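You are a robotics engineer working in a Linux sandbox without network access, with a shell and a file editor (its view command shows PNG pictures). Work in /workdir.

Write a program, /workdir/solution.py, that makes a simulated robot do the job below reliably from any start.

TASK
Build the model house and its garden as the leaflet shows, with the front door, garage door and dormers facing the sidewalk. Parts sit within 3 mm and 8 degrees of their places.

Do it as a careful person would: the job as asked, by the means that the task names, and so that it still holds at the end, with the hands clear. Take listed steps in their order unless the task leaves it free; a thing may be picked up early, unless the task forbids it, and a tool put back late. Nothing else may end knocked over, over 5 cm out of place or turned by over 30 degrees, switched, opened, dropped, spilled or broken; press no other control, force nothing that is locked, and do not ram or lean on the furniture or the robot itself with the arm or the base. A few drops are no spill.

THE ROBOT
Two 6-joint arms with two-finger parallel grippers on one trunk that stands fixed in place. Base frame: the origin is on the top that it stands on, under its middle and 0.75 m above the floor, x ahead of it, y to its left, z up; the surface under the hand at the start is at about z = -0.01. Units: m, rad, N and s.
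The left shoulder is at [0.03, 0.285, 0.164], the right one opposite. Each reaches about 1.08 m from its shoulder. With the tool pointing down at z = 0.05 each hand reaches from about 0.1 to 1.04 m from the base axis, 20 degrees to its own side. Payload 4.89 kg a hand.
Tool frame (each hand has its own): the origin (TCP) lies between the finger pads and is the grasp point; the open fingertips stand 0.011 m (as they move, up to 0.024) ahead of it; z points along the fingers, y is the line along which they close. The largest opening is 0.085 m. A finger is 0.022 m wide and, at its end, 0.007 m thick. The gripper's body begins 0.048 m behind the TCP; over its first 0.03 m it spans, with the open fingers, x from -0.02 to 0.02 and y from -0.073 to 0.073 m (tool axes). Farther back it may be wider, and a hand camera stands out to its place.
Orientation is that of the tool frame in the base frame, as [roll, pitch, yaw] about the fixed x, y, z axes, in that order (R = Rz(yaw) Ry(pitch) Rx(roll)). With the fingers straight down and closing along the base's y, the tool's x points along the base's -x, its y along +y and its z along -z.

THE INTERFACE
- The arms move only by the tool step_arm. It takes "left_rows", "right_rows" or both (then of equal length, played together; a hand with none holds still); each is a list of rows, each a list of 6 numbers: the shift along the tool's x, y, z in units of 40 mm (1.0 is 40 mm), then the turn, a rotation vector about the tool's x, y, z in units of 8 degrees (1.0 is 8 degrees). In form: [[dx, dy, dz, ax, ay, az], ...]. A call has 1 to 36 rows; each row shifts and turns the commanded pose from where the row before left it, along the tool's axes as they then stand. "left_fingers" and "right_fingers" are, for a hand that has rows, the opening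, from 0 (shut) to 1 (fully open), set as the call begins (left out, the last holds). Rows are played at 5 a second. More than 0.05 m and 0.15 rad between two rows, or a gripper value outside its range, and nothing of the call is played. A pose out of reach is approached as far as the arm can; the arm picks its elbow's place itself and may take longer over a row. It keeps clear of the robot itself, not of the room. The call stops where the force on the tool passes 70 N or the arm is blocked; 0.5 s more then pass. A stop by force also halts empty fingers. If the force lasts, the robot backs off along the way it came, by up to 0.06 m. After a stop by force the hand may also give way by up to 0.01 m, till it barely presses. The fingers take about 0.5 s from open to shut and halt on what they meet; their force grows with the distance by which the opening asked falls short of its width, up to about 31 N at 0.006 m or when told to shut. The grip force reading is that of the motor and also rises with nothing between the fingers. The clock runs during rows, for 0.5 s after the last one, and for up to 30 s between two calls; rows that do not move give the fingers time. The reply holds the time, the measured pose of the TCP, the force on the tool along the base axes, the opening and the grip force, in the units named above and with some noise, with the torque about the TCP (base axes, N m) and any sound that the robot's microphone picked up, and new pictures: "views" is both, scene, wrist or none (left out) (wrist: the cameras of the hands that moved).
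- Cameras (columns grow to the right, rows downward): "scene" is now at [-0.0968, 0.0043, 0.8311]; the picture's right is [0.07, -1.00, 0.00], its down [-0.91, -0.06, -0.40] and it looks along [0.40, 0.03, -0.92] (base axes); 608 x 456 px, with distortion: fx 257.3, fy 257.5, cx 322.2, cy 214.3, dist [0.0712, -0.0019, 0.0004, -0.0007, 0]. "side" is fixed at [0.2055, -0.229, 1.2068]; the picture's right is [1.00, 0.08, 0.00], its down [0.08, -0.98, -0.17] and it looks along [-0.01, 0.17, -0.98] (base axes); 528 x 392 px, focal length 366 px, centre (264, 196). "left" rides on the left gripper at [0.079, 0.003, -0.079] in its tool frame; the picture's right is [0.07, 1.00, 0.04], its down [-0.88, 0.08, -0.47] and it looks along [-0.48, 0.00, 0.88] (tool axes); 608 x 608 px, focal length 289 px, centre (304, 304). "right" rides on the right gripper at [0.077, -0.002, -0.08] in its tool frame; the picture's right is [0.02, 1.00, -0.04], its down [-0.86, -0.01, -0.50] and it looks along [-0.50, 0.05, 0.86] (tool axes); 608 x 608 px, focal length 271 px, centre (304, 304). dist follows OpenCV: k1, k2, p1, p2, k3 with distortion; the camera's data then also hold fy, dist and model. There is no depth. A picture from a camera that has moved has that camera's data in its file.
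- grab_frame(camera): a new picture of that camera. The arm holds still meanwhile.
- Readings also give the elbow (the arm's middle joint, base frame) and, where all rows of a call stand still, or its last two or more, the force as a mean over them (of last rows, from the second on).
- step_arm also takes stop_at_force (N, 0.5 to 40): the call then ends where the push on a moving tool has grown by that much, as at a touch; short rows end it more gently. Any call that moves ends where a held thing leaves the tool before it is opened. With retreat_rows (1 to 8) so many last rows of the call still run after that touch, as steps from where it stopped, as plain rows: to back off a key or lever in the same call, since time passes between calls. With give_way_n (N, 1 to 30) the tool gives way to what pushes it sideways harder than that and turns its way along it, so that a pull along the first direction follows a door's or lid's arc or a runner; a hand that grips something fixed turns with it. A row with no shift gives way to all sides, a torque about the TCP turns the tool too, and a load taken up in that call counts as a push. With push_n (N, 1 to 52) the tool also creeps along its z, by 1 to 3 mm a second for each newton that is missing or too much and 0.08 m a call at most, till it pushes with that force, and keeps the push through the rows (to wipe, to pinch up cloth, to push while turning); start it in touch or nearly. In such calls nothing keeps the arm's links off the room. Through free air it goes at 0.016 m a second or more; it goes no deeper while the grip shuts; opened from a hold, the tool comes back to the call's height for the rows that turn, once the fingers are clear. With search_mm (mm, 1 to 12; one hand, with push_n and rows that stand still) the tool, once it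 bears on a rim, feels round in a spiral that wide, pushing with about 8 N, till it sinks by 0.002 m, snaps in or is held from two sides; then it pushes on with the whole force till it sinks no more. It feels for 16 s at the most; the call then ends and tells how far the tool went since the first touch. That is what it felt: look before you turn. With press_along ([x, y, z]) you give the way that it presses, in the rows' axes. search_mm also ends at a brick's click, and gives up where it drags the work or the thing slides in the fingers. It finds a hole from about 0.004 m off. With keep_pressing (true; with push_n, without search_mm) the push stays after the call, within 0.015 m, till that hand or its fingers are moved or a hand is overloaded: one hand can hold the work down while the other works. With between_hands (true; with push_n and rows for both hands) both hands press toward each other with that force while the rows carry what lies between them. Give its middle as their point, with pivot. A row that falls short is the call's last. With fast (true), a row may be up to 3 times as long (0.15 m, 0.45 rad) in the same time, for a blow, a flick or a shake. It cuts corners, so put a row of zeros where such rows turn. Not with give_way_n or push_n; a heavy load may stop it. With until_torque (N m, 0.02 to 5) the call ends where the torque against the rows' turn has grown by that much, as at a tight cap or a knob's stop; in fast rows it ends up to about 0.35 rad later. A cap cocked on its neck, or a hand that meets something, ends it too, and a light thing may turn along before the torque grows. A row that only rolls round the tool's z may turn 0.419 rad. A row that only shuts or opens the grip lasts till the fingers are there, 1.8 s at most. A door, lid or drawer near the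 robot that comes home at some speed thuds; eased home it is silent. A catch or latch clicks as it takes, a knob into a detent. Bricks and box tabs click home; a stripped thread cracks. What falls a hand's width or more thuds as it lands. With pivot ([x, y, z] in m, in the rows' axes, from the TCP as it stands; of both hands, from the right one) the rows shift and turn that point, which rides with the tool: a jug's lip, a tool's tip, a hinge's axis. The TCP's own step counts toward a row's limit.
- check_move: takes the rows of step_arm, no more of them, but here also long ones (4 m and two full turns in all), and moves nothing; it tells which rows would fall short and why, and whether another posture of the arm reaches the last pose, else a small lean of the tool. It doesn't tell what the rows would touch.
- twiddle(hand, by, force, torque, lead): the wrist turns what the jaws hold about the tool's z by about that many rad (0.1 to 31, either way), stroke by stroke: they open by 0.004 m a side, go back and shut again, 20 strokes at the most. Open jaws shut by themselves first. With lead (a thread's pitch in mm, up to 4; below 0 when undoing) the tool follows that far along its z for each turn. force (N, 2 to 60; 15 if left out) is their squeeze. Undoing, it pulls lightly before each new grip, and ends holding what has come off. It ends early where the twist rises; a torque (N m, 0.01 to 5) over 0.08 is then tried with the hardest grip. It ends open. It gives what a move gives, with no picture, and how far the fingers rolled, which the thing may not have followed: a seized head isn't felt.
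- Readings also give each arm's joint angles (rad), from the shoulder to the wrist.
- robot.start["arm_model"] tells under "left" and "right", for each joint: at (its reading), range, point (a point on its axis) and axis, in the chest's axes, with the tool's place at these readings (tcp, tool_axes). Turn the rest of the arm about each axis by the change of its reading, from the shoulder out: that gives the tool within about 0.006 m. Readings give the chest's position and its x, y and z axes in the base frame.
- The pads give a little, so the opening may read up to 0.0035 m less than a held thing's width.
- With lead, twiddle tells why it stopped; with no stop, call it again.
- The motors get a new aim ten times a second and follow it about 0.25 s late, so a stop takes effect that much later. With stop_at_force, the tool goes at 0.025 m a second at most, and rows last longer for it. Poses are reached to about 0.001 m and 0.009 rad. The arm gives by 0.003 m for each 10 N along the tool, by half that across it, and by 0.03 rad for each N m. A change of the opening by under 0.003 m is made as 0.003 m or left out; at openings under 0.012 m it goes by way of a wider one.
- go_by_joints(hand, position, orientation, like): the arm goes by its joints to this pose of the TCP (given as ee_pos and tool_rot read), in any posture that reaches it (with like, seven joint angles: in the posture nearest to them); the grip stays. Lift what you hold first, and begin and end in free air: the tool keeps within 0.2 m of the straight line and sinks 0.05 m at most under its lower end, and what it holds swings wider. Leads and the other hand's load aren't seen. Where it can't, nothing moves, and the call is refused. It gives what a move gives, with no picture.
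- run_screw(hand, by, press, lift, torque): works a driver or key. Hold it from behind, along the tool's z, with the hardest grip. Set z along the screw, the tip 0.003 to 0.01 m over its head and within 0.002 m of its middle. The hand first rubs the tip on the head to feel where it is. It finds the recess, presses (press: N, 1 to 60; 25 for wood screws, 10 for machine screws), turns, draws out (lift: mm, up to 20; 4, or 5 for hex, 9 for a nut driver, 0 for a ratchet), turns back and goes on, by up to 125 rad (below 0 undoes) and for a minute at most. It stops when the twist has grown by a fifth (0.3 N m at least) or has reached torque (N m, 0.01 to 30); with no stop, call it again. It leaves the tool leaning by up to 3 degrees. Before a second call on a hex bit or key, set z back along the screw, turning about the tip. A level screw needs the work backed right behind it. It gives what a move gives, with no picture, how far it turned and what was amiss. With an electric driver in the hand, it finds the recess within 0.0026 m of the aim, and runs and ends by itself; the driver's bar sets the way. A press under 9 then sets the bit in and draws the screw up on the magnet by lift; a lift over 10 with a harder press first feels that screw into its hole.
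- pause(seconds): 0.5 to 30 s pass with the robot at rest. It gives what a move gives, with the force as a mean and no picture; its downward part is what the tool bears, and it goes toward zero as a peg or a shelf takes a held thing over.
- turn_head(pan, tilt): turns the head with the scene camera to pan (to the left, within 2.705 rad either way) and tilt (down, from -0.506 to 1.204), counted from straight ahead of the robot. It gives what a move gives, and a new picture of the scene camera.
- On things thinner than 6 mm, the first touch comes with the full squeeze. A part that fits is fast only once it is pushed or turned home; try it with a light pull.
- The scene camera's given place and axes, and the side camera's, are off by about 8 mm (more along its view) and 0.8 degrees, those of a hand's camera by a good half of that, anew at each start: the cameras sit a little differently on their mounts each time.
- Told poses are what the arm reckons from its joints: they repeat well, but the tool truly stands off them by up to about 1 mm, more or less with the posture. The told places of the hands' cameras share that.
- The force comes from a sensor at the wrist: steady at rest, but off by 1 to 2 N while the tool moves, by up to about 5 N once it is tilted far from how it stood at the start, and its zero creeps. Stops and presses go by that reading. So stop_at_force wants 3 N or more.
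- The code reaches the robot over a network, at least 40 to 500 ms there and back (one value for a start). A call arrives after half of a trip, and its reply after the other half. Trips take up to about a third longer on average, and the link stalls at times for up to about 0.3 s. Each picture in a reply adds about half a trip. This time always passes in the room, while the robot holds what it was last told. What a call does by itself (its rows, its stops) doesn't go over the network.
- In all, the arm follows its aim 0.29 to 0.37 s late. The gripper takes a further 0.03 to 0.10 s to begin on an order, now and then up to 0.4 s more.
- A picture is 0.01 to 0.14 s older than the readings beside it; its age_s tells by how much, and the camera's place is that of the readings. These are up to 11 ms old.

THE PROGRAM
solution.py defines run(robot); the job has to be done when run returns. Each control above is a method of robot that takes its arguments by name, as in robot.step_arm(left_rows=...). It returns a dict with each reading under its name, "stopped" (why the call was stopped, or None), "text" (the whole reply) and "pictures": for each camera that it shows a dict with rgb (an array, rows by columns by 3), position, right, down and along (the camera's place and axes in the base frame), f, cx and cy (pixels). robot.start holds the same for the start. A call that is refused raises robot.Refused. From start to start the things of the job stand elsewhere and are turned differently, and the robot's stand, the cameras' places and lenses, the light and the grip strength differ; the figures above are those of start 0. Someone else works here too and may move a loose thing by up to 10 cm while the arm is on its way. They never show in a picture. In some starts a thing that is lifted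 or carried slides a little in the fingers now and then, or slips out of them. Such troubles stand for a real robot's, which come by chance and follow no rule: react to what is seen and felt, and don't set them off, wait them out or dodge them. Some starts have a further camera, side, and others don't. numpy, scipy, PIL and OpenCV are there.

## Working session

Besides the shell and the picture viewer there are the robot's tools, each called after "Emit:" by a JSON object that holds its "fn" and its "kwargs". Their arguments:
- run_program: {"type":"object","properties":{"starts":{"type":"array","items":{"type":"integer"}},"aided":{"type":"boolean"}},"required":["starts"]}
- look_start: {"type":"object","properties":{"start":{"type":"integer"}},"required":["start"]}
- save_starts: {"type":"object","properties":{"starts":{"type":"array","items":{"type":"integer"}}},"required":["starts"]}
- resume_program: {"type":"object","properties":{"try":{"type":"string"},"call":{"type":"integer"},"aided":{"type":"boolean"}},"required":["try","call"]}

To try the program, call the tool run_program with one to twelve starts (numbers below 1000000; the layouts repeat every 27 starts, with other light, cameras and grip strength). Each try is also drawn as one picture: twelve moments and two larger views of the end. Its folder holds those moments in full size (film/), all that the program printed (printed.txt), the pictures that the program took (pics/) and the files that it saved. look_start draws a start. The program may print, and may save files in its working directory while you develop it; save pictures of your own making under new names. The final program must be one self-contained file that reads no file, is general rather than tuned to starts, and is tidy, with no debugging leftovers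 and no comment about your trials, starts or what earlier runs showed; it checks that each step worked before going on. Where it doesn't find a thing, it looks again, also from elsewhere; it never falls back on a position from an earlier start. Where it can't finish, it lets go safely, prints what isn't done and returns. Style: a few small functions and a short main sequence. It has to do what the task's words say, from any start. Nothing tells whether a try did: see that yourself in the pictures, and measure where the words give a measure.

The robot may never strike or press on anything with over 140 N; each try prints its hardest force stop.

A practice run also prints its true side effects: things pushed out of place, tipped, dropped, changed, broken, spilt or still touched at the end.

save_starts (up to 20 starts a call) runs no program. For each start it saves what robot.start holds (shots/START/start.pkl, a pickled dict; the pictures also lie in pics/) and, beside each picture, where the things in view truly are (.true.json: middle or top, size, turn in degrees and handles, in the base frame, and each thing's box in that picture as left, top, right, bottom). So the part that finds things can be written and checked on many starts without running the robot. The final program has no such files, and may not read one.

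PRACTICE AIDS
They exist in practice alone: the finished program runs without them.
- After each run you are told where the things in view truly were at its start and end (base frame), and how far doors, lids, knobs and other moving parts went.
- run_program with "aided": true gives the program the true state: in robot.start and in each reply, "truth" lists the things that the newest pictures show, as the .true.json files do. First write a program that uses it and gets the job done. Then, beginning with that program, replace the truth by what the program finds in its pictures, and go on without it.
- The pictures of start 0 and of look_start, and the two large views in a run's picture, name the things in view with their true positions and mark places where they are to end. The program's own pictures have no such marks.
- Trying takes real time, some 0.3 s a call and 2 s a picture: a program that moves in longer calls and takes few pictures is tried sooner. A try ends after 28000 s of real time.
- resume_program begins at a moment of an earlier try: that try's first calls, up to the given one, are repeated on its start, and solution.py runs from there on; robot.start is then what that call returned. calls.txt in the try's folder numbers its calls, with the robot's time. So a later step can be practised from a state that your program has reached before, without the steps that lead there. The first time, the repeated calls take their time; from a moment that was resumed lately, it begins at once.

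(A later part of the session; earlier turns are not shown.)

```bash
cd /workdir; python3 dev/sm.py 012
```

```text
012_start2 plate guess 0.441207 <found COLUMN 0.57 up1.> <found DORMER 0.55 up1.> <found PORCH_ROOF 0.55 up1.> |pordec <#190 SHIFT DORMER 0 right 0.12744739255751056> <#213 STRUCK DORMER> <found DORMER 0.58 up1.> <found FENCE 0.52 up-0.89> |pordec <#213 SHIFT FENCE 45 right 5.776518652208579> hov0.13 <#215 SETBACK a part is no longer where it was> <#227 STRUCK FENCE> <#315 SETBACK no free way was found> aga:COLUM0.40 <found FENCE 0.52 up1.> |pordec <#325 SHIFT CYPRESS 0 left 0.48478513246599547> <#345 STRUCK CYPRESS> <found CYPRESS 0.75 up1.> |pordec <#345 SHIFT CYPRESS 0 right 0.48478513246599547> <#368 STRUCK CYPRESS> <found CYPRESS 0.78 up1.> |pordec <#368 SHIFT COLUMN 0 right 0.22634467747440207> <#388 STRUCK COLUMN> <found COLUMN 0.55 up1.> |pordec <#388 SHIFT CYPRESS 0 left 0.48478513246599547> <#411 STRUCK CYPRESS> <found CYPRESS 0.75 up1.> |pordec <#411 SHIFT CYPRESS 0 left 0.48478513246599547> <#431 STRUCK CYPRESS> <found CYPRESS 0.75 up1.> |pordec <#431 SHIFT CYPRESS 0 left 0.48478513246599547> <#451 STRUCK CYPRESS> <found CYPRESS 0.74 up1.> |pordec <#451 SHIFT CYPRESS 0 left 0.48478513246599547> <#471 STRUCK CYPRESS> <found CYPRESS 0.74 up1.> |pordec <#471 SHIFT CYPRESS 0 left 0.48478513246599547> <#491 STRUCK CYPRESS> <found CYPRESS 0.77 up1.> |pordec <#491 SHIFT CYPRESS 0 left 0.48478513246599547> <#511 STRUCK CYPRESS> <found CYPRESS 0.72 up1.> |pordec <#511 SHIFT CYPRESS 0 left 0.48478513246599547> <#531 STRUCK CYPRESS> <found CYPRESS 0.76 up1.> |pordec <#531 SHIFT CYPRESS 0 left 0.48478513246599547> <#551 STRUCK CYPRESS> <found CYPRESS 0.76 up1.> |pordec <#551 SHIFT CYPRESS 0 left 0.48478513246599547> <#571 STRUCK CYPRESS> <found CYPRESS 0.72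 up1.> |pordec <#571 SHIFT CYPRESS 0 left 0.48478513246599547> <#591 STRUCK CYPRESS> <found CYPRESS 0.72 up1.> |pordec <#591 SHIFT CYPRESS 0 left 0.48478513246599547> <#611 STRUCK CYPRESS> <found CYPRESS 0.76 up0.> |pordec <#611 SHIFT CYPRESS 0 left 2.2892662160754464> <#635 STRUCK CYPRESS> <found CYPRESS 0.70 up1.> |pordec <#635 SHIFT CYPRESS 0 left 0.48478513246599547> <#655 STRUCK CYPRESS> <found CYPRESS 0.76 up1.> |pordec <#655 SHIFT CYPRESS 0 left 0.48478513246599547> <#675 STRUCK CYPRESS> <found CYPRESS 0.72 up1.> |pordec <#675 SHIFT CYPRESS 0 left 0.48478513246599547> <#695 STRUCK CYPRESS> <found CYPRESS 0.75 up1.> |pordec <#695 SHIFT CYPRESS 0 left 0.48478513246599547> <#715 STRUCK CYPRESS> <found CYPRESS 0.75 up1.> |pordec <#715 SHIFT CYPRESS 0 left 0.48478513246599547> <#735 STRUCK CYPRESS> <found CYPRESS 0.76 up1.> |pordec <#735 SHIFT CYPRESS 0 left 0.48478513246599547> <#755 STRUCK CYPRESS> <found CYPRESS 0.77 up1.> |pordec <#755 SHIFT CYPRESS 0 left 0.48478513246599547> <#775 STRUCK CYPRESS> <found CYPRESS 0.80 up0.> |pordec <#775 SHIFT CYPRESS 0 left 2.2892662160754464> <#799 STRUCK CYPRESS> <found CYPRESS 0.66 up1.> |pordec <#799 SHIFT CYPRESS 0 left 0.48478513246599547> <#819 STRUCK CYPRESS> <found CYPRESS 0.73 up1.> |pordec <#819 SHIFT CYPRESS 0 left 0.48478513246599547> <#839 STRUCK CYPRESS> <found CYPRESS 0.76 up1.> |pordec <#839 SHIFT CYPRESS 0 left 0.48478513246599547> <#859 STRUCK CYPRESS> <found CYPRESS 0.72 up1.> |pordec <#859 SHIFT CYPRESS 0 left 0.48478513246599547> <#879 STRUCK CYPRESS> <found CYPRESS 0.73 up1.> |pordec <#879 SHIFT CYPRESS 0 left 0.48478513246599547> <#899 STRUCK CYPRESS> <found CYPRESS 0.73 up1.> |pordec <#899 SHIFT CYPRESS 0 left 0.48478513246599547> <#919 STRUCK CYPRESS> <found CYPRESS 0.60 up1.> |pordec <#919 SHIFT CYPRESS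 0 left 0.48478513246599547> s(1,0d) <#939 STRUCK CYPRESS> <found CYPRESS 0.74 up1.> |pordec <#939 SHIFT CYPRESS 0 left 0.48478513246599547> <#959 STRUCK CYPRESS> <found CYPRESS 0.74 up1.> |pordec <#959 SHIFT CYPRESS 0 left 0.48478513246599547> <#979 STRUCK CYPRESS> <found CYPRESS 0.76 up1.> |pordec <#979 SHIFT CYPRESS 0 left 0.48478513246599547> <#999 STRUCK CYPRESS> <found CYPRESS 0.74 up1.> |pordec <#999 SHIFT CYPRESS 0 left 0.48478513246599547> <#1019 STRUCK CYPRESS> <found CYPRESS 0.76 up1.> |pordec <#1019 SHIFT CYPRESS 0 left 0.48478513246599547> <#1039 STRUCK CYPRESS> <found CYPRESS 0.82 up0.> |pordec <#1039 SHIFT CYPRESS 0 left 2.2892662160754464> <#1063 STRUCK CYPRESS> <found CYPRESS 0.73 up1.> |pordec <#1063 SHIFT CYPRESS 0 left 0.48478513246599547> <#1083 STRUCK CYPRESS> <found CYPRESS 0.72 up0.> |pordec <#1083 SHIFT UPPER_FLOOR 0 right 0.1217079077661568> <#1108 STRUCK UPPER_FLOOR> <found UPPER_FLOOR 0.78 up1.> |pordec <#1108 SHIFT DORMER 0 left 0.12744739255751056> hov0.43 <#1129 STRUCK DORMER> <#1157 STRUCK HEDGE> <found DORMER 0.53 up1.> <found HEDGE 0.81 up0.956> |pordec <#1157 SHIFT COLUMN 0 left 0.22634467747440207> s(1,2d) <#1177 STRUCK COLUMN> |pordec <#1276 SHIFT CYPRESS 0 left 2.2892662160754464> <#1303 STRUCK CYPRESS> <found CYPRESS 0.73 up1.> |pordec <#1388 SHIFT CYPRESS 0 left 0.48478513246599547> s(-10,-1d) <#1400 SETBACK stopped in row 8 (left hand): the fo> s(-9,-2d) <#1420 STRUCK CYPRESS> <found CYPRESS 0.74 up1.> <found COLUMN 0.56 up1.> |pordec <#1420 SHIFT CYPRESS 0 right 0.48478513246599547> <#1443 STRUCK CYPRESS> <found CYPRESS 0.82 up0.> |pordec <#1443 SHIFT COLUMN 0 right 0.22634467747440207> <#1463 STRUCK COLUMN> <found COLUMN 0.50 up1.> |pordec <#1463 SHIFT COLUMN 0 left 0.22634467747440207> hov0.36 <#1486 STRUCK COLUMN> |pordec <#1580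 SHIFT DORMER 0 left 0.12744739255751056> hov0.45 s(6,3d) <#1600 STRUCK DORMER> |pordec <#1694 SHIFT CYPRESS 0 left 2.289266216075447> <#1718 STRUCK CYPRESS> <found CYPRESS 0.79 up1.> <found DORMER 0.60 up1.> <found COLUMN 0.62 up0.> |pordec <#1718 SHIFT COLUMN 0 right 1.9420742969737121> <#1747 STRUCK COLUMN> <found COLUMN 0.53 up1.> |pordec <#1747 SHIFT COLUMN 0 left 0.22634467747440207> <#1771 STRUCK COLUMN> <found COLUMN 0.50 up-1.> |pordec <#1771 SHIFT COLUMN 75 right 6.379945970742925> s(1,4d) <#1801 STRUCK COLUMN> <found COLUMN 0.71 up0.> |pordec <#1801 SHIFT COLUMN 0 right 1.9420742969737121> <#1827 STRUCK COLUMN> <found COLUMN 0.54 up1.> |pordec <#1827 SHIFT COLUMN 0 left 0.22634467747440207> <#1851 STRUCK COLUMN> <found COLUMN 0.50 up1.> |pordec <#1851 SHIFT COLUMN 0 right 0.22634467747440207> <#1874 STRUCK COLUMN> <found COLUMN 0.52 up1.> |pordec <#1896 SHIFT COLUMN 0 left 0.22634467747440207> <#1920 STRUCK COLUMN> <found COLUMN 0.54 up1.> |pordec <#1920 SHIFT COLUMN 0 right 0.22634467747440207> <#1943 STRUCK COLUMN> <found COLUMN 0.53 up1.> |pordec <#1968 SHIFT COLUMN 0 left 0.22634467747440207> <#1989 STRUCK COLUMN> <found COLUMN 0.50 up1.> |pordec <#2010 SHIFT COLUMN 0 right 0.22634467747440207> <#2030 STRUCK COLUMN> <found COLUMN 0.51 up-0.99> |pordec <#2030 SHIFT COLUMN 75 left 6.379945970742925> s(-1,-6d) <#2061 STRUCK COLUMN> <found COLUMN 0.60 up0.> |pordec <#2061 SHIFT DORMER 0 left 0.12744739255751056> <#2081 STRUCK DORMER> <found DORMER 0.56 up1.> |pordec <#2101 SHIFT DORMER 0 left 0.12744739255751056> <#2121 STRUCK DORMER> <found DORMER 0.53 up1.> |pordec <#2141 SHIFT DORMER 0 left 0.12744739255751056> <#2161 STRUCK DORMER> <found DORMER 0.53 up1.> |pordec <#2181 SHIFT DORMER 0 left 0.12744739255751056> <#2201 STRUCK DORMER> <found DORMER 0.54 up1.>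 |pordec <#2221 SHIFT DORMER 0 left 0.12744739255751056> <#2241 STRUCK DORMER> <found DORMER 0.54 up1.> |pordec <#2261 SHIFT DORMER 0 left 0.12744739255751056> <#2281 STRUCK DORMER> <found DORMER 0.51 up1.> |pordec <#2281 SHIFT DORMER 0 left 0.12744739255751056> <#2301 STRUCK DORMER> <found DORMER 0.53 up1.> |pordec <#2319 SHIFT DORMER 0 left 0.12744739255751056> <#2339 STRUCK DORMER> <found DORMER 0.51 up1.> |pordec <#2357 SHIFT DORMER 0 left 0.12744739255751056> <#2377 STRUCK DORMER> <found DORMER 0.55 up1.> |pordec <#2397 SHIFT DORMER 0 left 0.12744739255751056> <#2417 STRUCK DORMER> <found DORMER 0.51 up1.> |pordec <#2417 SHIFT DORMER 0 left 0.12744739255751056> <#2437 STRUCK DORMER> <found DORMER 0.52 up1.> |pordec <#2437 SHIFT DORMER 0 left 0.12744739255751056> <#2457 STRUCK DORMER> <found DORMER 0.54 up1.> |pordec <#2477 SHIFT DORMER 0 left 0.12744739255751056> <#2497 STRUCK DORMER> <found DORMER 0.55 up1.> |pordec <#2517 SHIFT DORMER 0 left 0.12744739255751056> <#2537 STRUCK DORMER> <found DORMER 0.51 up1.> |pordec <#2537 SHIFT DORMER 0 left 0.12744739255751056> <#2557 STRUCK DORMER> <found DORMER 0.51 up1.> |pordec <#2557 SHIFT DORMER 0 left 0.12744739255751056> <#2577 STRUCK DORMER> <found DORMER 0.52 up1.> |pordec <#2595 SHIFT DORMER 0 left 0.12744739255751056> <#2615 STRUCK DORMER> <found DORMER 0.53 up1.> |pordec <#2633 SHIFT DORMER 0 left 0.12744739255751056> <#2653 STRUCK DORMER> <found DORMER 0.53 up1.> |pordec <#2671 SHIFT DORMER 0 left 0.12744739255751056> <#2691 STRUCK DORMER> <found DORMER 0.52 up1.> |pordec <#2709 SHIFT DORMER 0 left 0.12744739255751056> <#2729 STRUCK DORMER> <found DORMER 0.54 up1.> |pordec <#2749 SHIFT DORMER 0 left 0.12744739255751056> <#2769 STRUCK DORMER> <found DORMER 0.55 up1.> |pordec <#2789 SHIFT DORMER 0 left 0.12744739255751056>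 <#2809 STRUCK DORMER> <found DORMER 0.51 up1.> |pordec <#2827 SHIFT DORMER 0 left 0.12744739255751056> <#2847 STRUCK DORMER> <found DORMER 0.54 up1.> |pordec <#2867 SHIFT DORMER 0 left 0.12744739255751056> <#2887 STRUCK DORMER> <found DORMER 0.55 up1.> |pordec <#2909 SHIFT DORMER 0 left 0.12744739255751056> <#2929 STRUCK DORMER> <found DORMER 0.53 up1.> |pordec <#2947 SHIFT DORMER 0 left 0.12744739255751056> <#2967 STRUCK DORMER> <found DORMER 0.53 up1.> |pordec <#2985 SHIFT DORMER 0 left 0.12744739255751056> <#3005 STRUCK DORMER> <found DORMER 0.52 up1.> |pordec <#3023 SHIFT DORMER 0 left 0.12744739255751056> <#3043 STRUCK DORMER> <found DORMER 0.54 up1.> |pordec <#3061 SHIFT DORMER 0 left 0.12744739255751056> <#3081 STRUCK DORMER> <found DORMER 0.53 up1.> |pordec <#3101 SHIFT DORMER 0 left 0.12744739255751056> <#3121 STRUCK DORMER> <found DORMER 0.54 up1.> |pordec <#3139 SHIFT DORMER 0 left 0.12744739255751056> <#3159 STRUCK DORMER> <found DORMER 0.56 up1.> |pordec <#3179 SHIFT DORMER 0 left 0.12744739255751056> <#3199 STRUCK DORMER> <found DORMER 0.50 up1.> |pordec <#3199 SHIFT DORMER 0 left 0.12744739255751056> <#3219 STRUCK DORMER> <found DORMER 0.52 up1.> |pordec <#3237 SHIFT DORMER 0 left 0.12744739255751056> <#3257 STRUCK DORMER> <found DORMER 0.54 up1.> |pordec <#3275 SHIFT DORMER 0 left 0.12744739255751056> <#3295 STRUCK DORMER> <found DORMER 0.54 up1.> 

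012_start3 |pordec 0.3 |groflo 0.1 |gar 0.2 |garroo 0.4 |lefcol -0.1 |rigcol 7.9 -0.1 |porroo 0.2 |uppflo 0.2 |mairoo <#251 SETBACK a part slipped out of the fingers> <found MAIN_ROOF 0.74 up1.> |mairoo 0.1 |chi 0.6 |lefdor s(-0,-3d) 0.7 |rigdor 0.4 |hed 2.3 -0.5 |fen 0.1 rel:FENCE0.00 |cyp -0.1 |lefroutre 0.1 |rigroutre hov0.00 <#420 SETBACK a part is no longer where it was> <#444 STRUCK ROUND_TREE> <found ROUND_TREE 0.88 up1.> |rigroutre hov0.00 <#446 SETBACK a part is no longer where it was> <#466 STRUCK ROUND_TREE> <found ROUND_TREE 0.87 up1.> |rigroutre hov0.00 <#468 SETBACK a part is no longer where it was> <#488 STRUCK ROUND_TREE> <found ROUND_TREE 0.88 up1.> |rigroutre hov0.00 <#490 SETBACK a part is no longer where it was> <#510 STRUCK ROUND_TREE> <found ROUND_TREE 0.87 up1.> |rigroutre hov0.00 <#512 SETBACK a part is no longer where it was> <#532 STRUCK ROUND_TREE> <found ROUND_TREE 0.88 up1.> |rigroutre hov0.00 <#534 SETBACK a part is no longer where it was> 

012_start4 <found PORCH_ROOF 0.58 up1.> |pordec 0.0 |groflo -0.3 |gar 0.7 |garroo -0.2 |lefcol -0.3 |rigcol -1.0 |porroo -0.6 |uppflo -0.2 |mairoo <#258 SHIFT ROUND_TREE 0 left 0.4714968078052124> <#278 STRUCK ROUND_TREE> <found ROUND_TREE 0.92 up1.> |mairoo <#278 SHIFT ROUND_TREE 0 left 0.4714968078052124> <#298 STRUCK ROUND_TREE> <found ROUND_TREE 0.74 up0.329> |mairoo <#298 SHIFT ROUND_TREE 0 right 1.0497659271021647> <#327 STRUCK ROUND_TREE> <found ROUND_TREE 0.91 up1.> |mairoo <#327 SHIFT ROUND_TREE 0 left 0.4714968078052124> <#350 STRUCK ROUND_TREE> <found ROUND_TREE 0.76 up-0.87> |mairoo <#350 SHIFT ROUND_TREE 30 left 3.8808271004393533> <#372 STRUCK ROUND_TREE> <found ROUND_TREE 0.75 up-0.00> |mairoo <#372 SHIFT ROUND_TREE 0 left 1.0497659271021647> <#394 STRUCK HEDGE> <#394 STRUCK ROUND_TREE> <found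 ROUND_TREE 0.89 up1.> <found HEDGE 0.64 up1.> |mairoo <#432 SHIFT ROUND_TREE 0 left 0.4714968078052124> <#455 STRUCK ROUND_TREE> <found ROUND_TREE 0.90 up1.> |mairoo <#455 SHIFT ROUND_TREE 0 left 0.4714968078052124> <#475 STRUCK ROUND_TREE> <found ROUND_TREE 0.91 up1.> |mairoo <#475 SHIFT ROUND_TREE 0 left 0.4714968078052124> <#495 STRUCK ROUND_TREE> <found ROUND_TREE 0.78 up-0.87> |mairoo <#495 SHIFT ROUND_TREE 45 left 3.9950568854262336> <#519 STRUCK HEDGE> <#519 STRUCK ROUND_TREE> <found ROUND_TREE 0.70 up0.329> <found HEDGE 0.65 up1.> |mairoo <#545 SHIFT ROUND_TREE 0 left 0.6791685830764028> s(1,3d) <#568 STRUCK ROUND_TREE> <found ROUND_TREE 0.70 up-0.87> |mairoo <#568 SHIFT ROUND_TREE 45 right 5.139235554249569> <#593 STRUCK ROUND_TREE> <found ROUND_TREE 0.80 up-0.01> |mairoo <#593 SHIFT ROUND_TREE 15 left 2.8020854716173322> <#618 STRUCK ROUND_TREE> <found ROUND_TREE 0.61 up0.916> |mairoo <#618 SHIFT FENCE 0 left 0.22369069856600057> <#636 STRUCK FENCE> <found FENCE 0.54 up1.> |mairoo <#636 SHIFT FENCE 0 right 0.22369069856600057> <#659 STRUCK FENCE> <found FENCE 0.63 up1.> |mairoo <#659 SHIFT FENCE 0 left 0.22369069856600057> <#680 STRUCK FENCE> <found FENCE 0.56 up1.> |mairoo <#680 SHIFT FENCE 0 right 0.22369069856600057> <#703 STRUCK FENCE> <found FENCE 0.66 up1.> |mairoo <#703 SHIFT FENCE 0 left 0.22369069856600057> <#724 STRUCK FENCE> <found FENCE 0.55 up1.> |mairoo <#724 SHIFT FENCE 0 right 0.22369069856600057> <#747 STRUCK FENCE> <found FENCE 0.64 up1.> |mairoo <#747 SHIFT FENCE 0 left 0.22369069856600057> <#768 STRUCK FENCE> <found FENCE 0.56 up1.> |mairoo <#768 SHIFT FENCE 0 right 0.22369069856600057> <#791 STRUCK FENCE> <found FENCE 0.64 up1.> |mairoo <#791 SHIFT FENCE 0 left 0.22369069856600057> <#812 STRUCK FENCE> <found FENCE 0.57 up1.> |mairoo <#812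 SHIFT FENCE 0 right 0.22369069856600057> <#835 STRUCK FENCE> <found FENCE 0.64 up1.> |mairoo <#835 SHIFT FENCE 0 left 0.22369069856600057> <#856 STRUCK FENCE> <found FENCE 0.55 up1.> |mairoo <#856 SHIFT FENCE 0 right 0.22369069856600057> <#879 STRUCK FENCE> <found FENCE 0.65 up1.> |mairoo <#879 SHIFT FENCE 0 left 0.22369069856600057> <#900 STRUCK FENCE> <found FENCE 0.53 up1.> |mairoo <#900 SHIFT FENCE 0 right 0.22369069856600057> <#923 STRUCK FENCE> <found FENCE 0.67 up1.> |mairoo <#923 SHIFT FENCE 0 left 0.22369069856600057> <#944 STRUCK FENCE> <found FENCE 0.55 up1.> |mairoo <#944 SHIFT FENCE 0 right 0.22369069856600057> <#967 STRUCK FENCE> <found FENCE 0.67 up1.> |mairoo <#967 SHIFT FENCE 0 left 0.22369069856600057> <#988 STRUCK FENCE> <found FENCE 0.55 up1.> |mairoo <#988 SHIFT FENCE 0 right 0.22369069856600057> <#1013 STRUCK FENCE> <found FENCE 0.66 up1.> |mairoo <#1013 SHIFT FENCE 0 left 0.22369069856600057> <#1034 STRUCK FENCE> <found FENCE 0.56 up1.> |mairoo <#1034 SHIFT FENCE 0 right 0.22369069856600057> <#1057 STRUCK FENCE> <found FENCE 0.66 up1.> |mairoo <#1057 SHIFT FENCE 0 left 0.22369069856600057> <#1078 STRUCK FENCE> <found FENCE 0.56 up1.> |mairoo <#1078 SHIFT FENCE 0 right 0.22369069856600057> <#1101 STRUCK FENCE> <found FENCE 0.65 up1.> |mairoo <#1101 SHIFT FENCE 0 left 0.22369069856600057> <#1122 STRUCK FENCE> <found FENCE 0.55 up1.> |mairoo <#1122 SHIFT FENCE 0 right 0.22369069856600057> <#1145 STRUCK FENCE> <found FENCE 0.66 up1.> |mairoo <#1145 SHIFT FENCE 0 left 0.22369069856600057> <#1166 STRUCK FENCE> <found FENCE 0.56 up1.> |mairoo <#1166 SHIFT FENCE 0 right 0.22369069856600057> <#1189 STRUCK FENCE> <found FENCE 0.66 up1.> |mairoo <#1189 SHIFT FENCE 0 left 0.22369069856600057> <#1210 STRUCK FENCE> <found FENCE 0.54 up1.> |mairoo <#1210 SHIFT FENCE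 0 right 0.22369069856600057> <#1235 STRUCK FENCE> <found FENCE 0.67 up1.> |mairoo <#1235 SHIFT FENCE 0 left 0.22369069856600057> <#1256 STRUCK FENCE> <found FENCE 0.55 up1.> |mairoo <#1256 SHIFT FENCE 0 right 0.22369069856600057> <#1279 STRUCK FENCE> <found FENCE 0.65 up1.> 

012_start6 plate guess 0.399542 <found DORMER 0.57 up1.> <found DECK 0.51 up1.> <found FENCE 0.54 up1.> |pordec s(0,2d) 0.0 rel:DECK0.22 |groflo 0.3 |gar hov0.45 0.0 |garroo -0.1 |lefcol <#202 SETBACK a part is no longer where it was> <#214 STRUCK COLUMN> <found COLUMN 0.68 up1.> |lefcol <#216 SETBACK a part is no longer where it was> <#228 STRUCK COLUMN> <found COLUMN 0.64 up1.> |lefcol s(5,1d) 3.7 3.7 4.3 4.4 4.3 4.3 4.4 4.4 4.3 <#267 SETBACK the left column doesn't go in> <#294 STRUCK COLUMN> <found COLUMN 0.64 up1.> |lefcol -0.3 |rigcol 7.6 -0.5 |porroo -0.4 |uppflo -0.1 |mairoo -0.1 |chi -0.1 |lefdor -0.1 |rigdor 0.1 |hed -0.4 rel:HEDGE0.30 |fen -0.0 |cyp -1.1 |lefroutre -0.3 rel:ROUND0.28 aga:ROUND0.40 |rigroutre -0.5 

012_start7 <found FENCE 0.58 up1.> |pordec <#100 SHIFT COLUMN 0 left 0.2186925957591549> <#122 STRUCK COLUMN> <found COLUMN 0.66 up1.> |pordec <#122 SHIFT CYPRESS 0 left 0.4639245940693281> <#142 STRUCK CYPRESS> <found CYPRESS 0.82 up1.> |pordec <#142 SHIFT CYPRESS 0 right 0.4639245940693281> <#167 STRUCK CYPRESS> <found CYPRESS 0.86 up1.> |pordec <#167 SHIFT CYPRESS 0 left 0.4639245940693281> <#190 STRUCK CYPRESS> <found CYPRESS 0.84 up1.> |pordec <#190 SHIFT CYPRESS 0 right 0.4639245940693281> <#213 STRUCK CYPRESS> <found CYPRESS 0.84 up1.> |pordec <#213 SHIFT CYPRESS 0 left 0.4639245940693281> <#236 STRUCK CYPRESS> <found CYPRESS 0.75 up1.> |pordec <#236 SHIFT CYPRESS 0 right 0.4639245940693281> <#261 STRUCK CYPRESS> <found CYPRESS 0.85 up1.> |pordec <#261 SHIFT CYPRESS 0 left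 0.4639245940693281> <#284 STRUCK CYPRESS> <found CYPRESS 0.81 up1.> |pordec <#284 SHIFT CYPRESS 0 right 0.4639245940693281> <#309 STRUCK CYPRESS> <found CYPRESS 0.84 up1.> |pordec <#309 SHIFT CYPRESS 0 left 0.4639245940693281> <#332 STRUCK CYPRESS> <found CYPRESS 0.81 up1.> |pordec <#332 SHIFT CYPRESS 0 right 0.4639245940693281> <#357 STRUCK CYPRESS> <found CYPRESS 0.78 up1.> |pordec <#357 SHIFT CYPRESS 0 left 0.4639245940693281> <#380 STRUCK CYPRESS> <found CYPRESS 0.84 up1.> |pordec <#380 SHIFT CYPRESS 0 right 0.4639245940693281> <#405 STRUCK CYPRESS> <found CYPRESS 0.83 up1.> |pordec <#405 SHIFT CYPRESS 0 left 0.4639245940693281> s(-1,-2d) <#428 STRUCK CYPRESS> <found CYPRESS 0.82 up1.> |pordec <#428 SHIFT CYPRESS 0 right 0.4639245940693281> <#453 STRUCK CYPRESS> <found CYPRESS 0.86 up1.> |pordec <#453 SHIFT CYPRESS 0 left 0.4639245940693281> <#476 STRUCK CYPRESS> <found CYPRESS 0.83 up1.> |pordec <#476 SHIFT CYPRESS 0 right 0.4639245940693281> <#501 STRUCK CYPRESS> <found CYPRESS 0.83 up1.> |pordec <#501 SHIFT CYPRESS 0 left 0.4639245940693281> <#524 STRUCK CYPRESS> <found CYPRESS 0.81 up1.> |pordec <#524 SHIFT CYPRESS 0 right 0.4639245940693281> <#549 STRUCK CYPRESS> <found CYPRESS 0.86 up1.> |pordec <#549 SHIFT CYPRESS 0 left 0.4639245940693281> <#572 STRUCK CYPRESS> <found CYPRESS 0.86 up1.> |pordec <#572 SHIFT CYPRESS 0 right 0.4639245940693281> <#597 STRUCK CYPRESS> <found CYPRESS 0.86 up1.> |pordec <#597 SHIFT CYPRESS 0 left 0.4639245940693281> <#620 STRUCK CYPRESS> <found CYPRESS 0.81 up1.> |pordec <#620 SHIFT CYPRESS 0 right 0.4639245940693281> <#643 STRUCK CYPRESS> <found CYPRESS 0.85 up1.> |pordec <#643 SHIFT CYPRESS 0 left 0.4639245940693281> <#666 STRUCK CYPRESS> <found CYPRESS 0.84 up1.> |pordec <#666 SHIFT CYPRESS 0 right 0.4639245940693281> <#691 STRUCK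 CYPRESS> <found CYPRESS 0.85 up1.> |pordec <#691 SHIFT CYPRESS 0 left 0.4639245940693281> <#714 STRUCK CYPRESS> <found CYPRESS 0.82 up0.> |pordec <#714 SHIFT CHIMNEY 0 right 1.0316656656892564> <#741 STRUCK CHIMNEY> <found CHIMNEY 0.75 up1.> |pordec <#741 SHIFT CHIMNEY 0 left 1.0316656656892564> <#764 STRUCK CHIMNEY> <found CHIMNEY 0.73 up1.> |pordec <#764 SHIFT DORMER 0 left 0.12619034958545788> hov0.06 <#766 SETBACK a part is no longer where it was> <#783 STRUCK DORMER> <found DORMER 0.63 up1.> |pordec <#783 SHIFT ROUND_TREE 0 left 0.4753289139197273> <#805 STRUCK ROUND_TREE> <found ROUND_TREE 0.96 up1.> |pordec <#805 SHIFT ROUND_TREE 0 right 0.4753289139197273> <#828 STRUCK ROUND_TREE> <found ROUND_TREE 0.97 up1.> |pordec <#828 SHIFT ROUND_TREE 0 left 0.4753289139197273> <#853 STRUCK ROUND_TREE> <found ROUND_TREE 0.93 up1.> |pordec <#853 SHIFT ROUND_TREE 0 right 0.4753289139197273> <#876 STRUCK ROUND_TREE> <found ROUND_TREE 0.97 up1.> |pordec <#876 SHIFT ROUND_TREE 0 left 0.4753289139197273> <#901 STRUCK ROUND_TREE> <found ROUND_TREE 0.96 up1.> |pordec <#901 SHIFT ROUND_TREE 0 right 0.4753289139197273> <#924 STRUCK ROUND_TREE> <found ROUND_TREE 0.96 up1.> |pordec <#924 SHIFT ROUND_TREE 0 left 0.4753289139197273> <#949 STRUCK ROUND_TREE> <found ROUND_TREE 0.96 up1.> |pordec <#949 SHIFT ROUND_TREE 0 right 0.4753289139197273> <#972 STRUCK ROUND_TREE> <found ROUND_TREE 0.96 up1.> |pordec <#972 SHIFT ROUND_TREE 0 left 0.4753289139197273> <#997 STRUCK ROUND_TREE> <found ROUND_TREE 0.91 up1.> |pordec <#997 SHIFT ROUND_TREE 0 right 0.4753289139197273> <#1020 STRUCK ROUND_TREE> <found ROUND_TREE 0.82 up0.329> |pordec <#1020 SHIFT ROUND_TREE 0 left 1.0550269513408546> <#1045 STRUCK COLUMN> <#1045 STRUCK CYPRESS> <#1045 STRUCK ROUND_TREE> <found COLUMN 0.69 up1.> <found CYPRESS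 0.83 up0.> <found ROUND_TREE 0.67 up0.329> |pordec <#1045 SHIFT COLUMN 0 right 0.323328784423445> <#1068 STRUCK COLUMN> <found COLUMN 0.76 up1.> |pordec <#1068 SHIFT COLUMN 0 left 0.2186925957591549> <#1089 STRUCK COLUMN> <found COLUMN 0.77 up1.> |pordec <#1089 SHIFT CYPRESS 0 right 2.2929375153689655> <#1118 STRUCK CYPRESS> <found CYPRESS 0.85 up1.> |pordec <#1118 SHIFT CYPRESS 0 left 0.4639245940693281> <#1141 STRUCK CYPRESS> <found CYPRESS 0.84 up1.> |pordec <#1141 SHIFT COLUMN 0 right 0.2186925957591549> <#1164 STRUCK COLUMN> <found COLUMN 0.77 up1.> |pordec <#1164 SHIFT COLUMN 0 left 0.2186925957591549> <#1187 STRUCK COLUMN> <found COLUMN 0.73 up1.> |pordec <#1187 SHIFT COLUMN 0 right 0.2186925957591549> <#1212 STRUCK COLUMN> <found COLUMN 0.78 up1.> |pordec <#1212 SHIFT COLUMN 0 left 0.2186925957591549> <#1235 STRUCK COLUMN> <found COLUMN 0.73 up1.> |pordec <#1235 SHIFT COLUMN 0 right 0.2186925957591549> <#1258 STRUCK COLUMN> <found COLUMN 0.78 up1.> |pordec <#1258 SHIFT COLUMN 0 left 0.2186925957591549> <#1281 STRUCK COLUMN> <found COLUMN 0.72 up1.> |pordec <#1281 SHIFT COLUMN 0 right 0.2186925957591549> <#1306 STRUCK COLUMN> <found COLUMN 0.79 up1.> |pordec <#1306 SHIFT COLUMN 0 left 0.2186925957591549> <#1329 STRUCK COLUMN> <found COLUMN 0.70 up1.> |pordec <#1329 SHIFT COLUMN 0 right 0.2186925957591549> <#1354 STRUCK COLUMN> <found COLUMN 0.77 up1.> |pordec <#1354 SHIFT COLUMN 0 left 0.2186925957591549> <#1377 STRUCK COLUMN> <found COLUMN 0.73 up1.> |pordec <#1377 SHIFT COLUMN 0 right 0.2186925957591549> <#1400 STRUCK COLUMN> <found COLUMN 0.79 up1.> |pordec <#1400 SHIFT COLUMN 0 left 0.2186925957591549> <#1423 STRUCK COLUMN> <found COLUMN 0.70 up1.> |pordec <#1423 SHIFT COLUMN 0 right 0.2186925957591549> <#1446 STRUCK COLUMN> <found COLUMN 0.80 up1.> |pordec <#1446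 SHIFT COLUMN 0 left 0.2186925957591549> <#1469 STRUCK COLUMN> <found COLUMN 0.70 up1.> |pordec <#1469 SHIFT COLUMN 0 right 0.2186925957591549> <#1492 STRUCK COLUMN> <found COLUMN 0.85 up1.> |pordec <#1492 SHIFT COLUMN 0 left 0.2186925957591549> <#1515 STRUCK COLUMN> <found COLUMN 0.71 up1.> |pordec <#1515 SHIFT COLUMN 0 right 0.2186925957591549> <#1538 STRUCK COLUMN> <found COLUMN 0.83 up1.> |pordec <#1538 SHIFT COLUMN 0 left 0.2186925957591549> <#1561 STRUCK COLUMN> <found COLUMN 0.69 up1.> |pordec <#1561 SHIFT COLUMN 0 right 0.2186925957591549> <#1586 STRUCK COLUMN> <found COLUMN 0.78 up1.> |pordec <#1586 SHIFT COLUMN 0 left 0.2186925957591549> <#1609 STRUCK COLUMN> <found COLUMN 0.73 up1.> |pordec <#1609 SHIFT COLUMN 0 right 0.2186925957591549> <#1632 STRUCK COLUMN> <found COLUMN 0.81 up1.> |pordec <#1632 SHIFT COLUMN 0 left 0.2186925957591549> <#1655 STRUCK COLUMN> <found COLUMN 0.73 up1.> |pordec <#1655 SHIFT COLUMN 0 right 0.2186925957591549> <#1678 STRUCK COLUMN> <found COLUMN 0.80 up1.> |pordec <#1678 SHIFT COLUMN 0 left 0.2186925957591549> <#1701 STRUCK COLUMN> <found COLUMN 0.75 up1.> |pordec <#1701 SHIFT COLUMN 0 right 0.2186925957591549> <#1726 STRUCK COLUMN> <found COLUMN 0.81 up1.> |pordec <#1726 SHIFT COLUMN 0 left 0.2186925957591549> <#1749 STRUCK COLUMN> <found COLUMN 0.71 up1.> |pordec <#1749 SHIFT COLUMN 0 right 0.2186925957591549> <#1772 STRUCK COLUMN> <found COLUMN 0.79 up1.> |pordec <#1772 SHIFT COLUMN 0 left 0.2186925957591549> <#1795 STRUCK COLUMN> <found COLUMN 0.69 up1.> |pordec <#1795 SHIFT COLUMN 0 right 0.2186925957591549> <#1820 STRUCK COLUMN> <found COLUMN 0.79 up1.> |pordec <#1820 SHIFT COLUMN 0 left 0.2186925957591549> <#1843 STRUCK COLUMN> <found COLUMN 0.72 up1.> |pordec <#1843 SHIFT COLUMN 0 right 0.2186925957591549> <#1866 STRUCK COLUMN>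 <found COLUMN 0.74 up1.> |pordec <#1866 SHIFT COLUMN 0 left 0.2186925957591549> <#1889 STRUCK COLUMN> <found COLUMN 0.73 up1.> |pordec <#1889 SHIFT COLUMN 0 right 0.2186925957591549> <#1914 STRUCK COLUMN> <found COLUMN 0.75 up1.> |pordec <#1914 SHIFT COLUMN 0 left 0.2186925957591549> <#1937 STRUCK COLUMN> <found COLUMN 0.73 up1.> |pordec <#1937 SHIFT COLUMN 0 right 0.2186925957591549> <#1962 STRUCK COLUMN> <found COLUMN 0.80 up1.> |pordec <#1962 SHIFT COLUMN 0 left 0.2186925957591549> <#1985 STRUCK COLUMN> <found COLUMN 0.74 up1.> 

012_start8 |pordec 0.0 |groflo -0.0 |gar -0.0 |garroo 0.4 |lefcol 7.8 -0.0 |rigcol -0.3 |porroo s(4,2d) -0.0 |uppflo 0.2 |mairoo s(0,2d) s(2,-2d) -0.1 |chi -0.3 |lefdor 0.2 |rigdor 0.6 |hed -0.3 |fen -0.3 |cyp 0.1 |lefroutre -0.1 |rigroutre -0.1 
```

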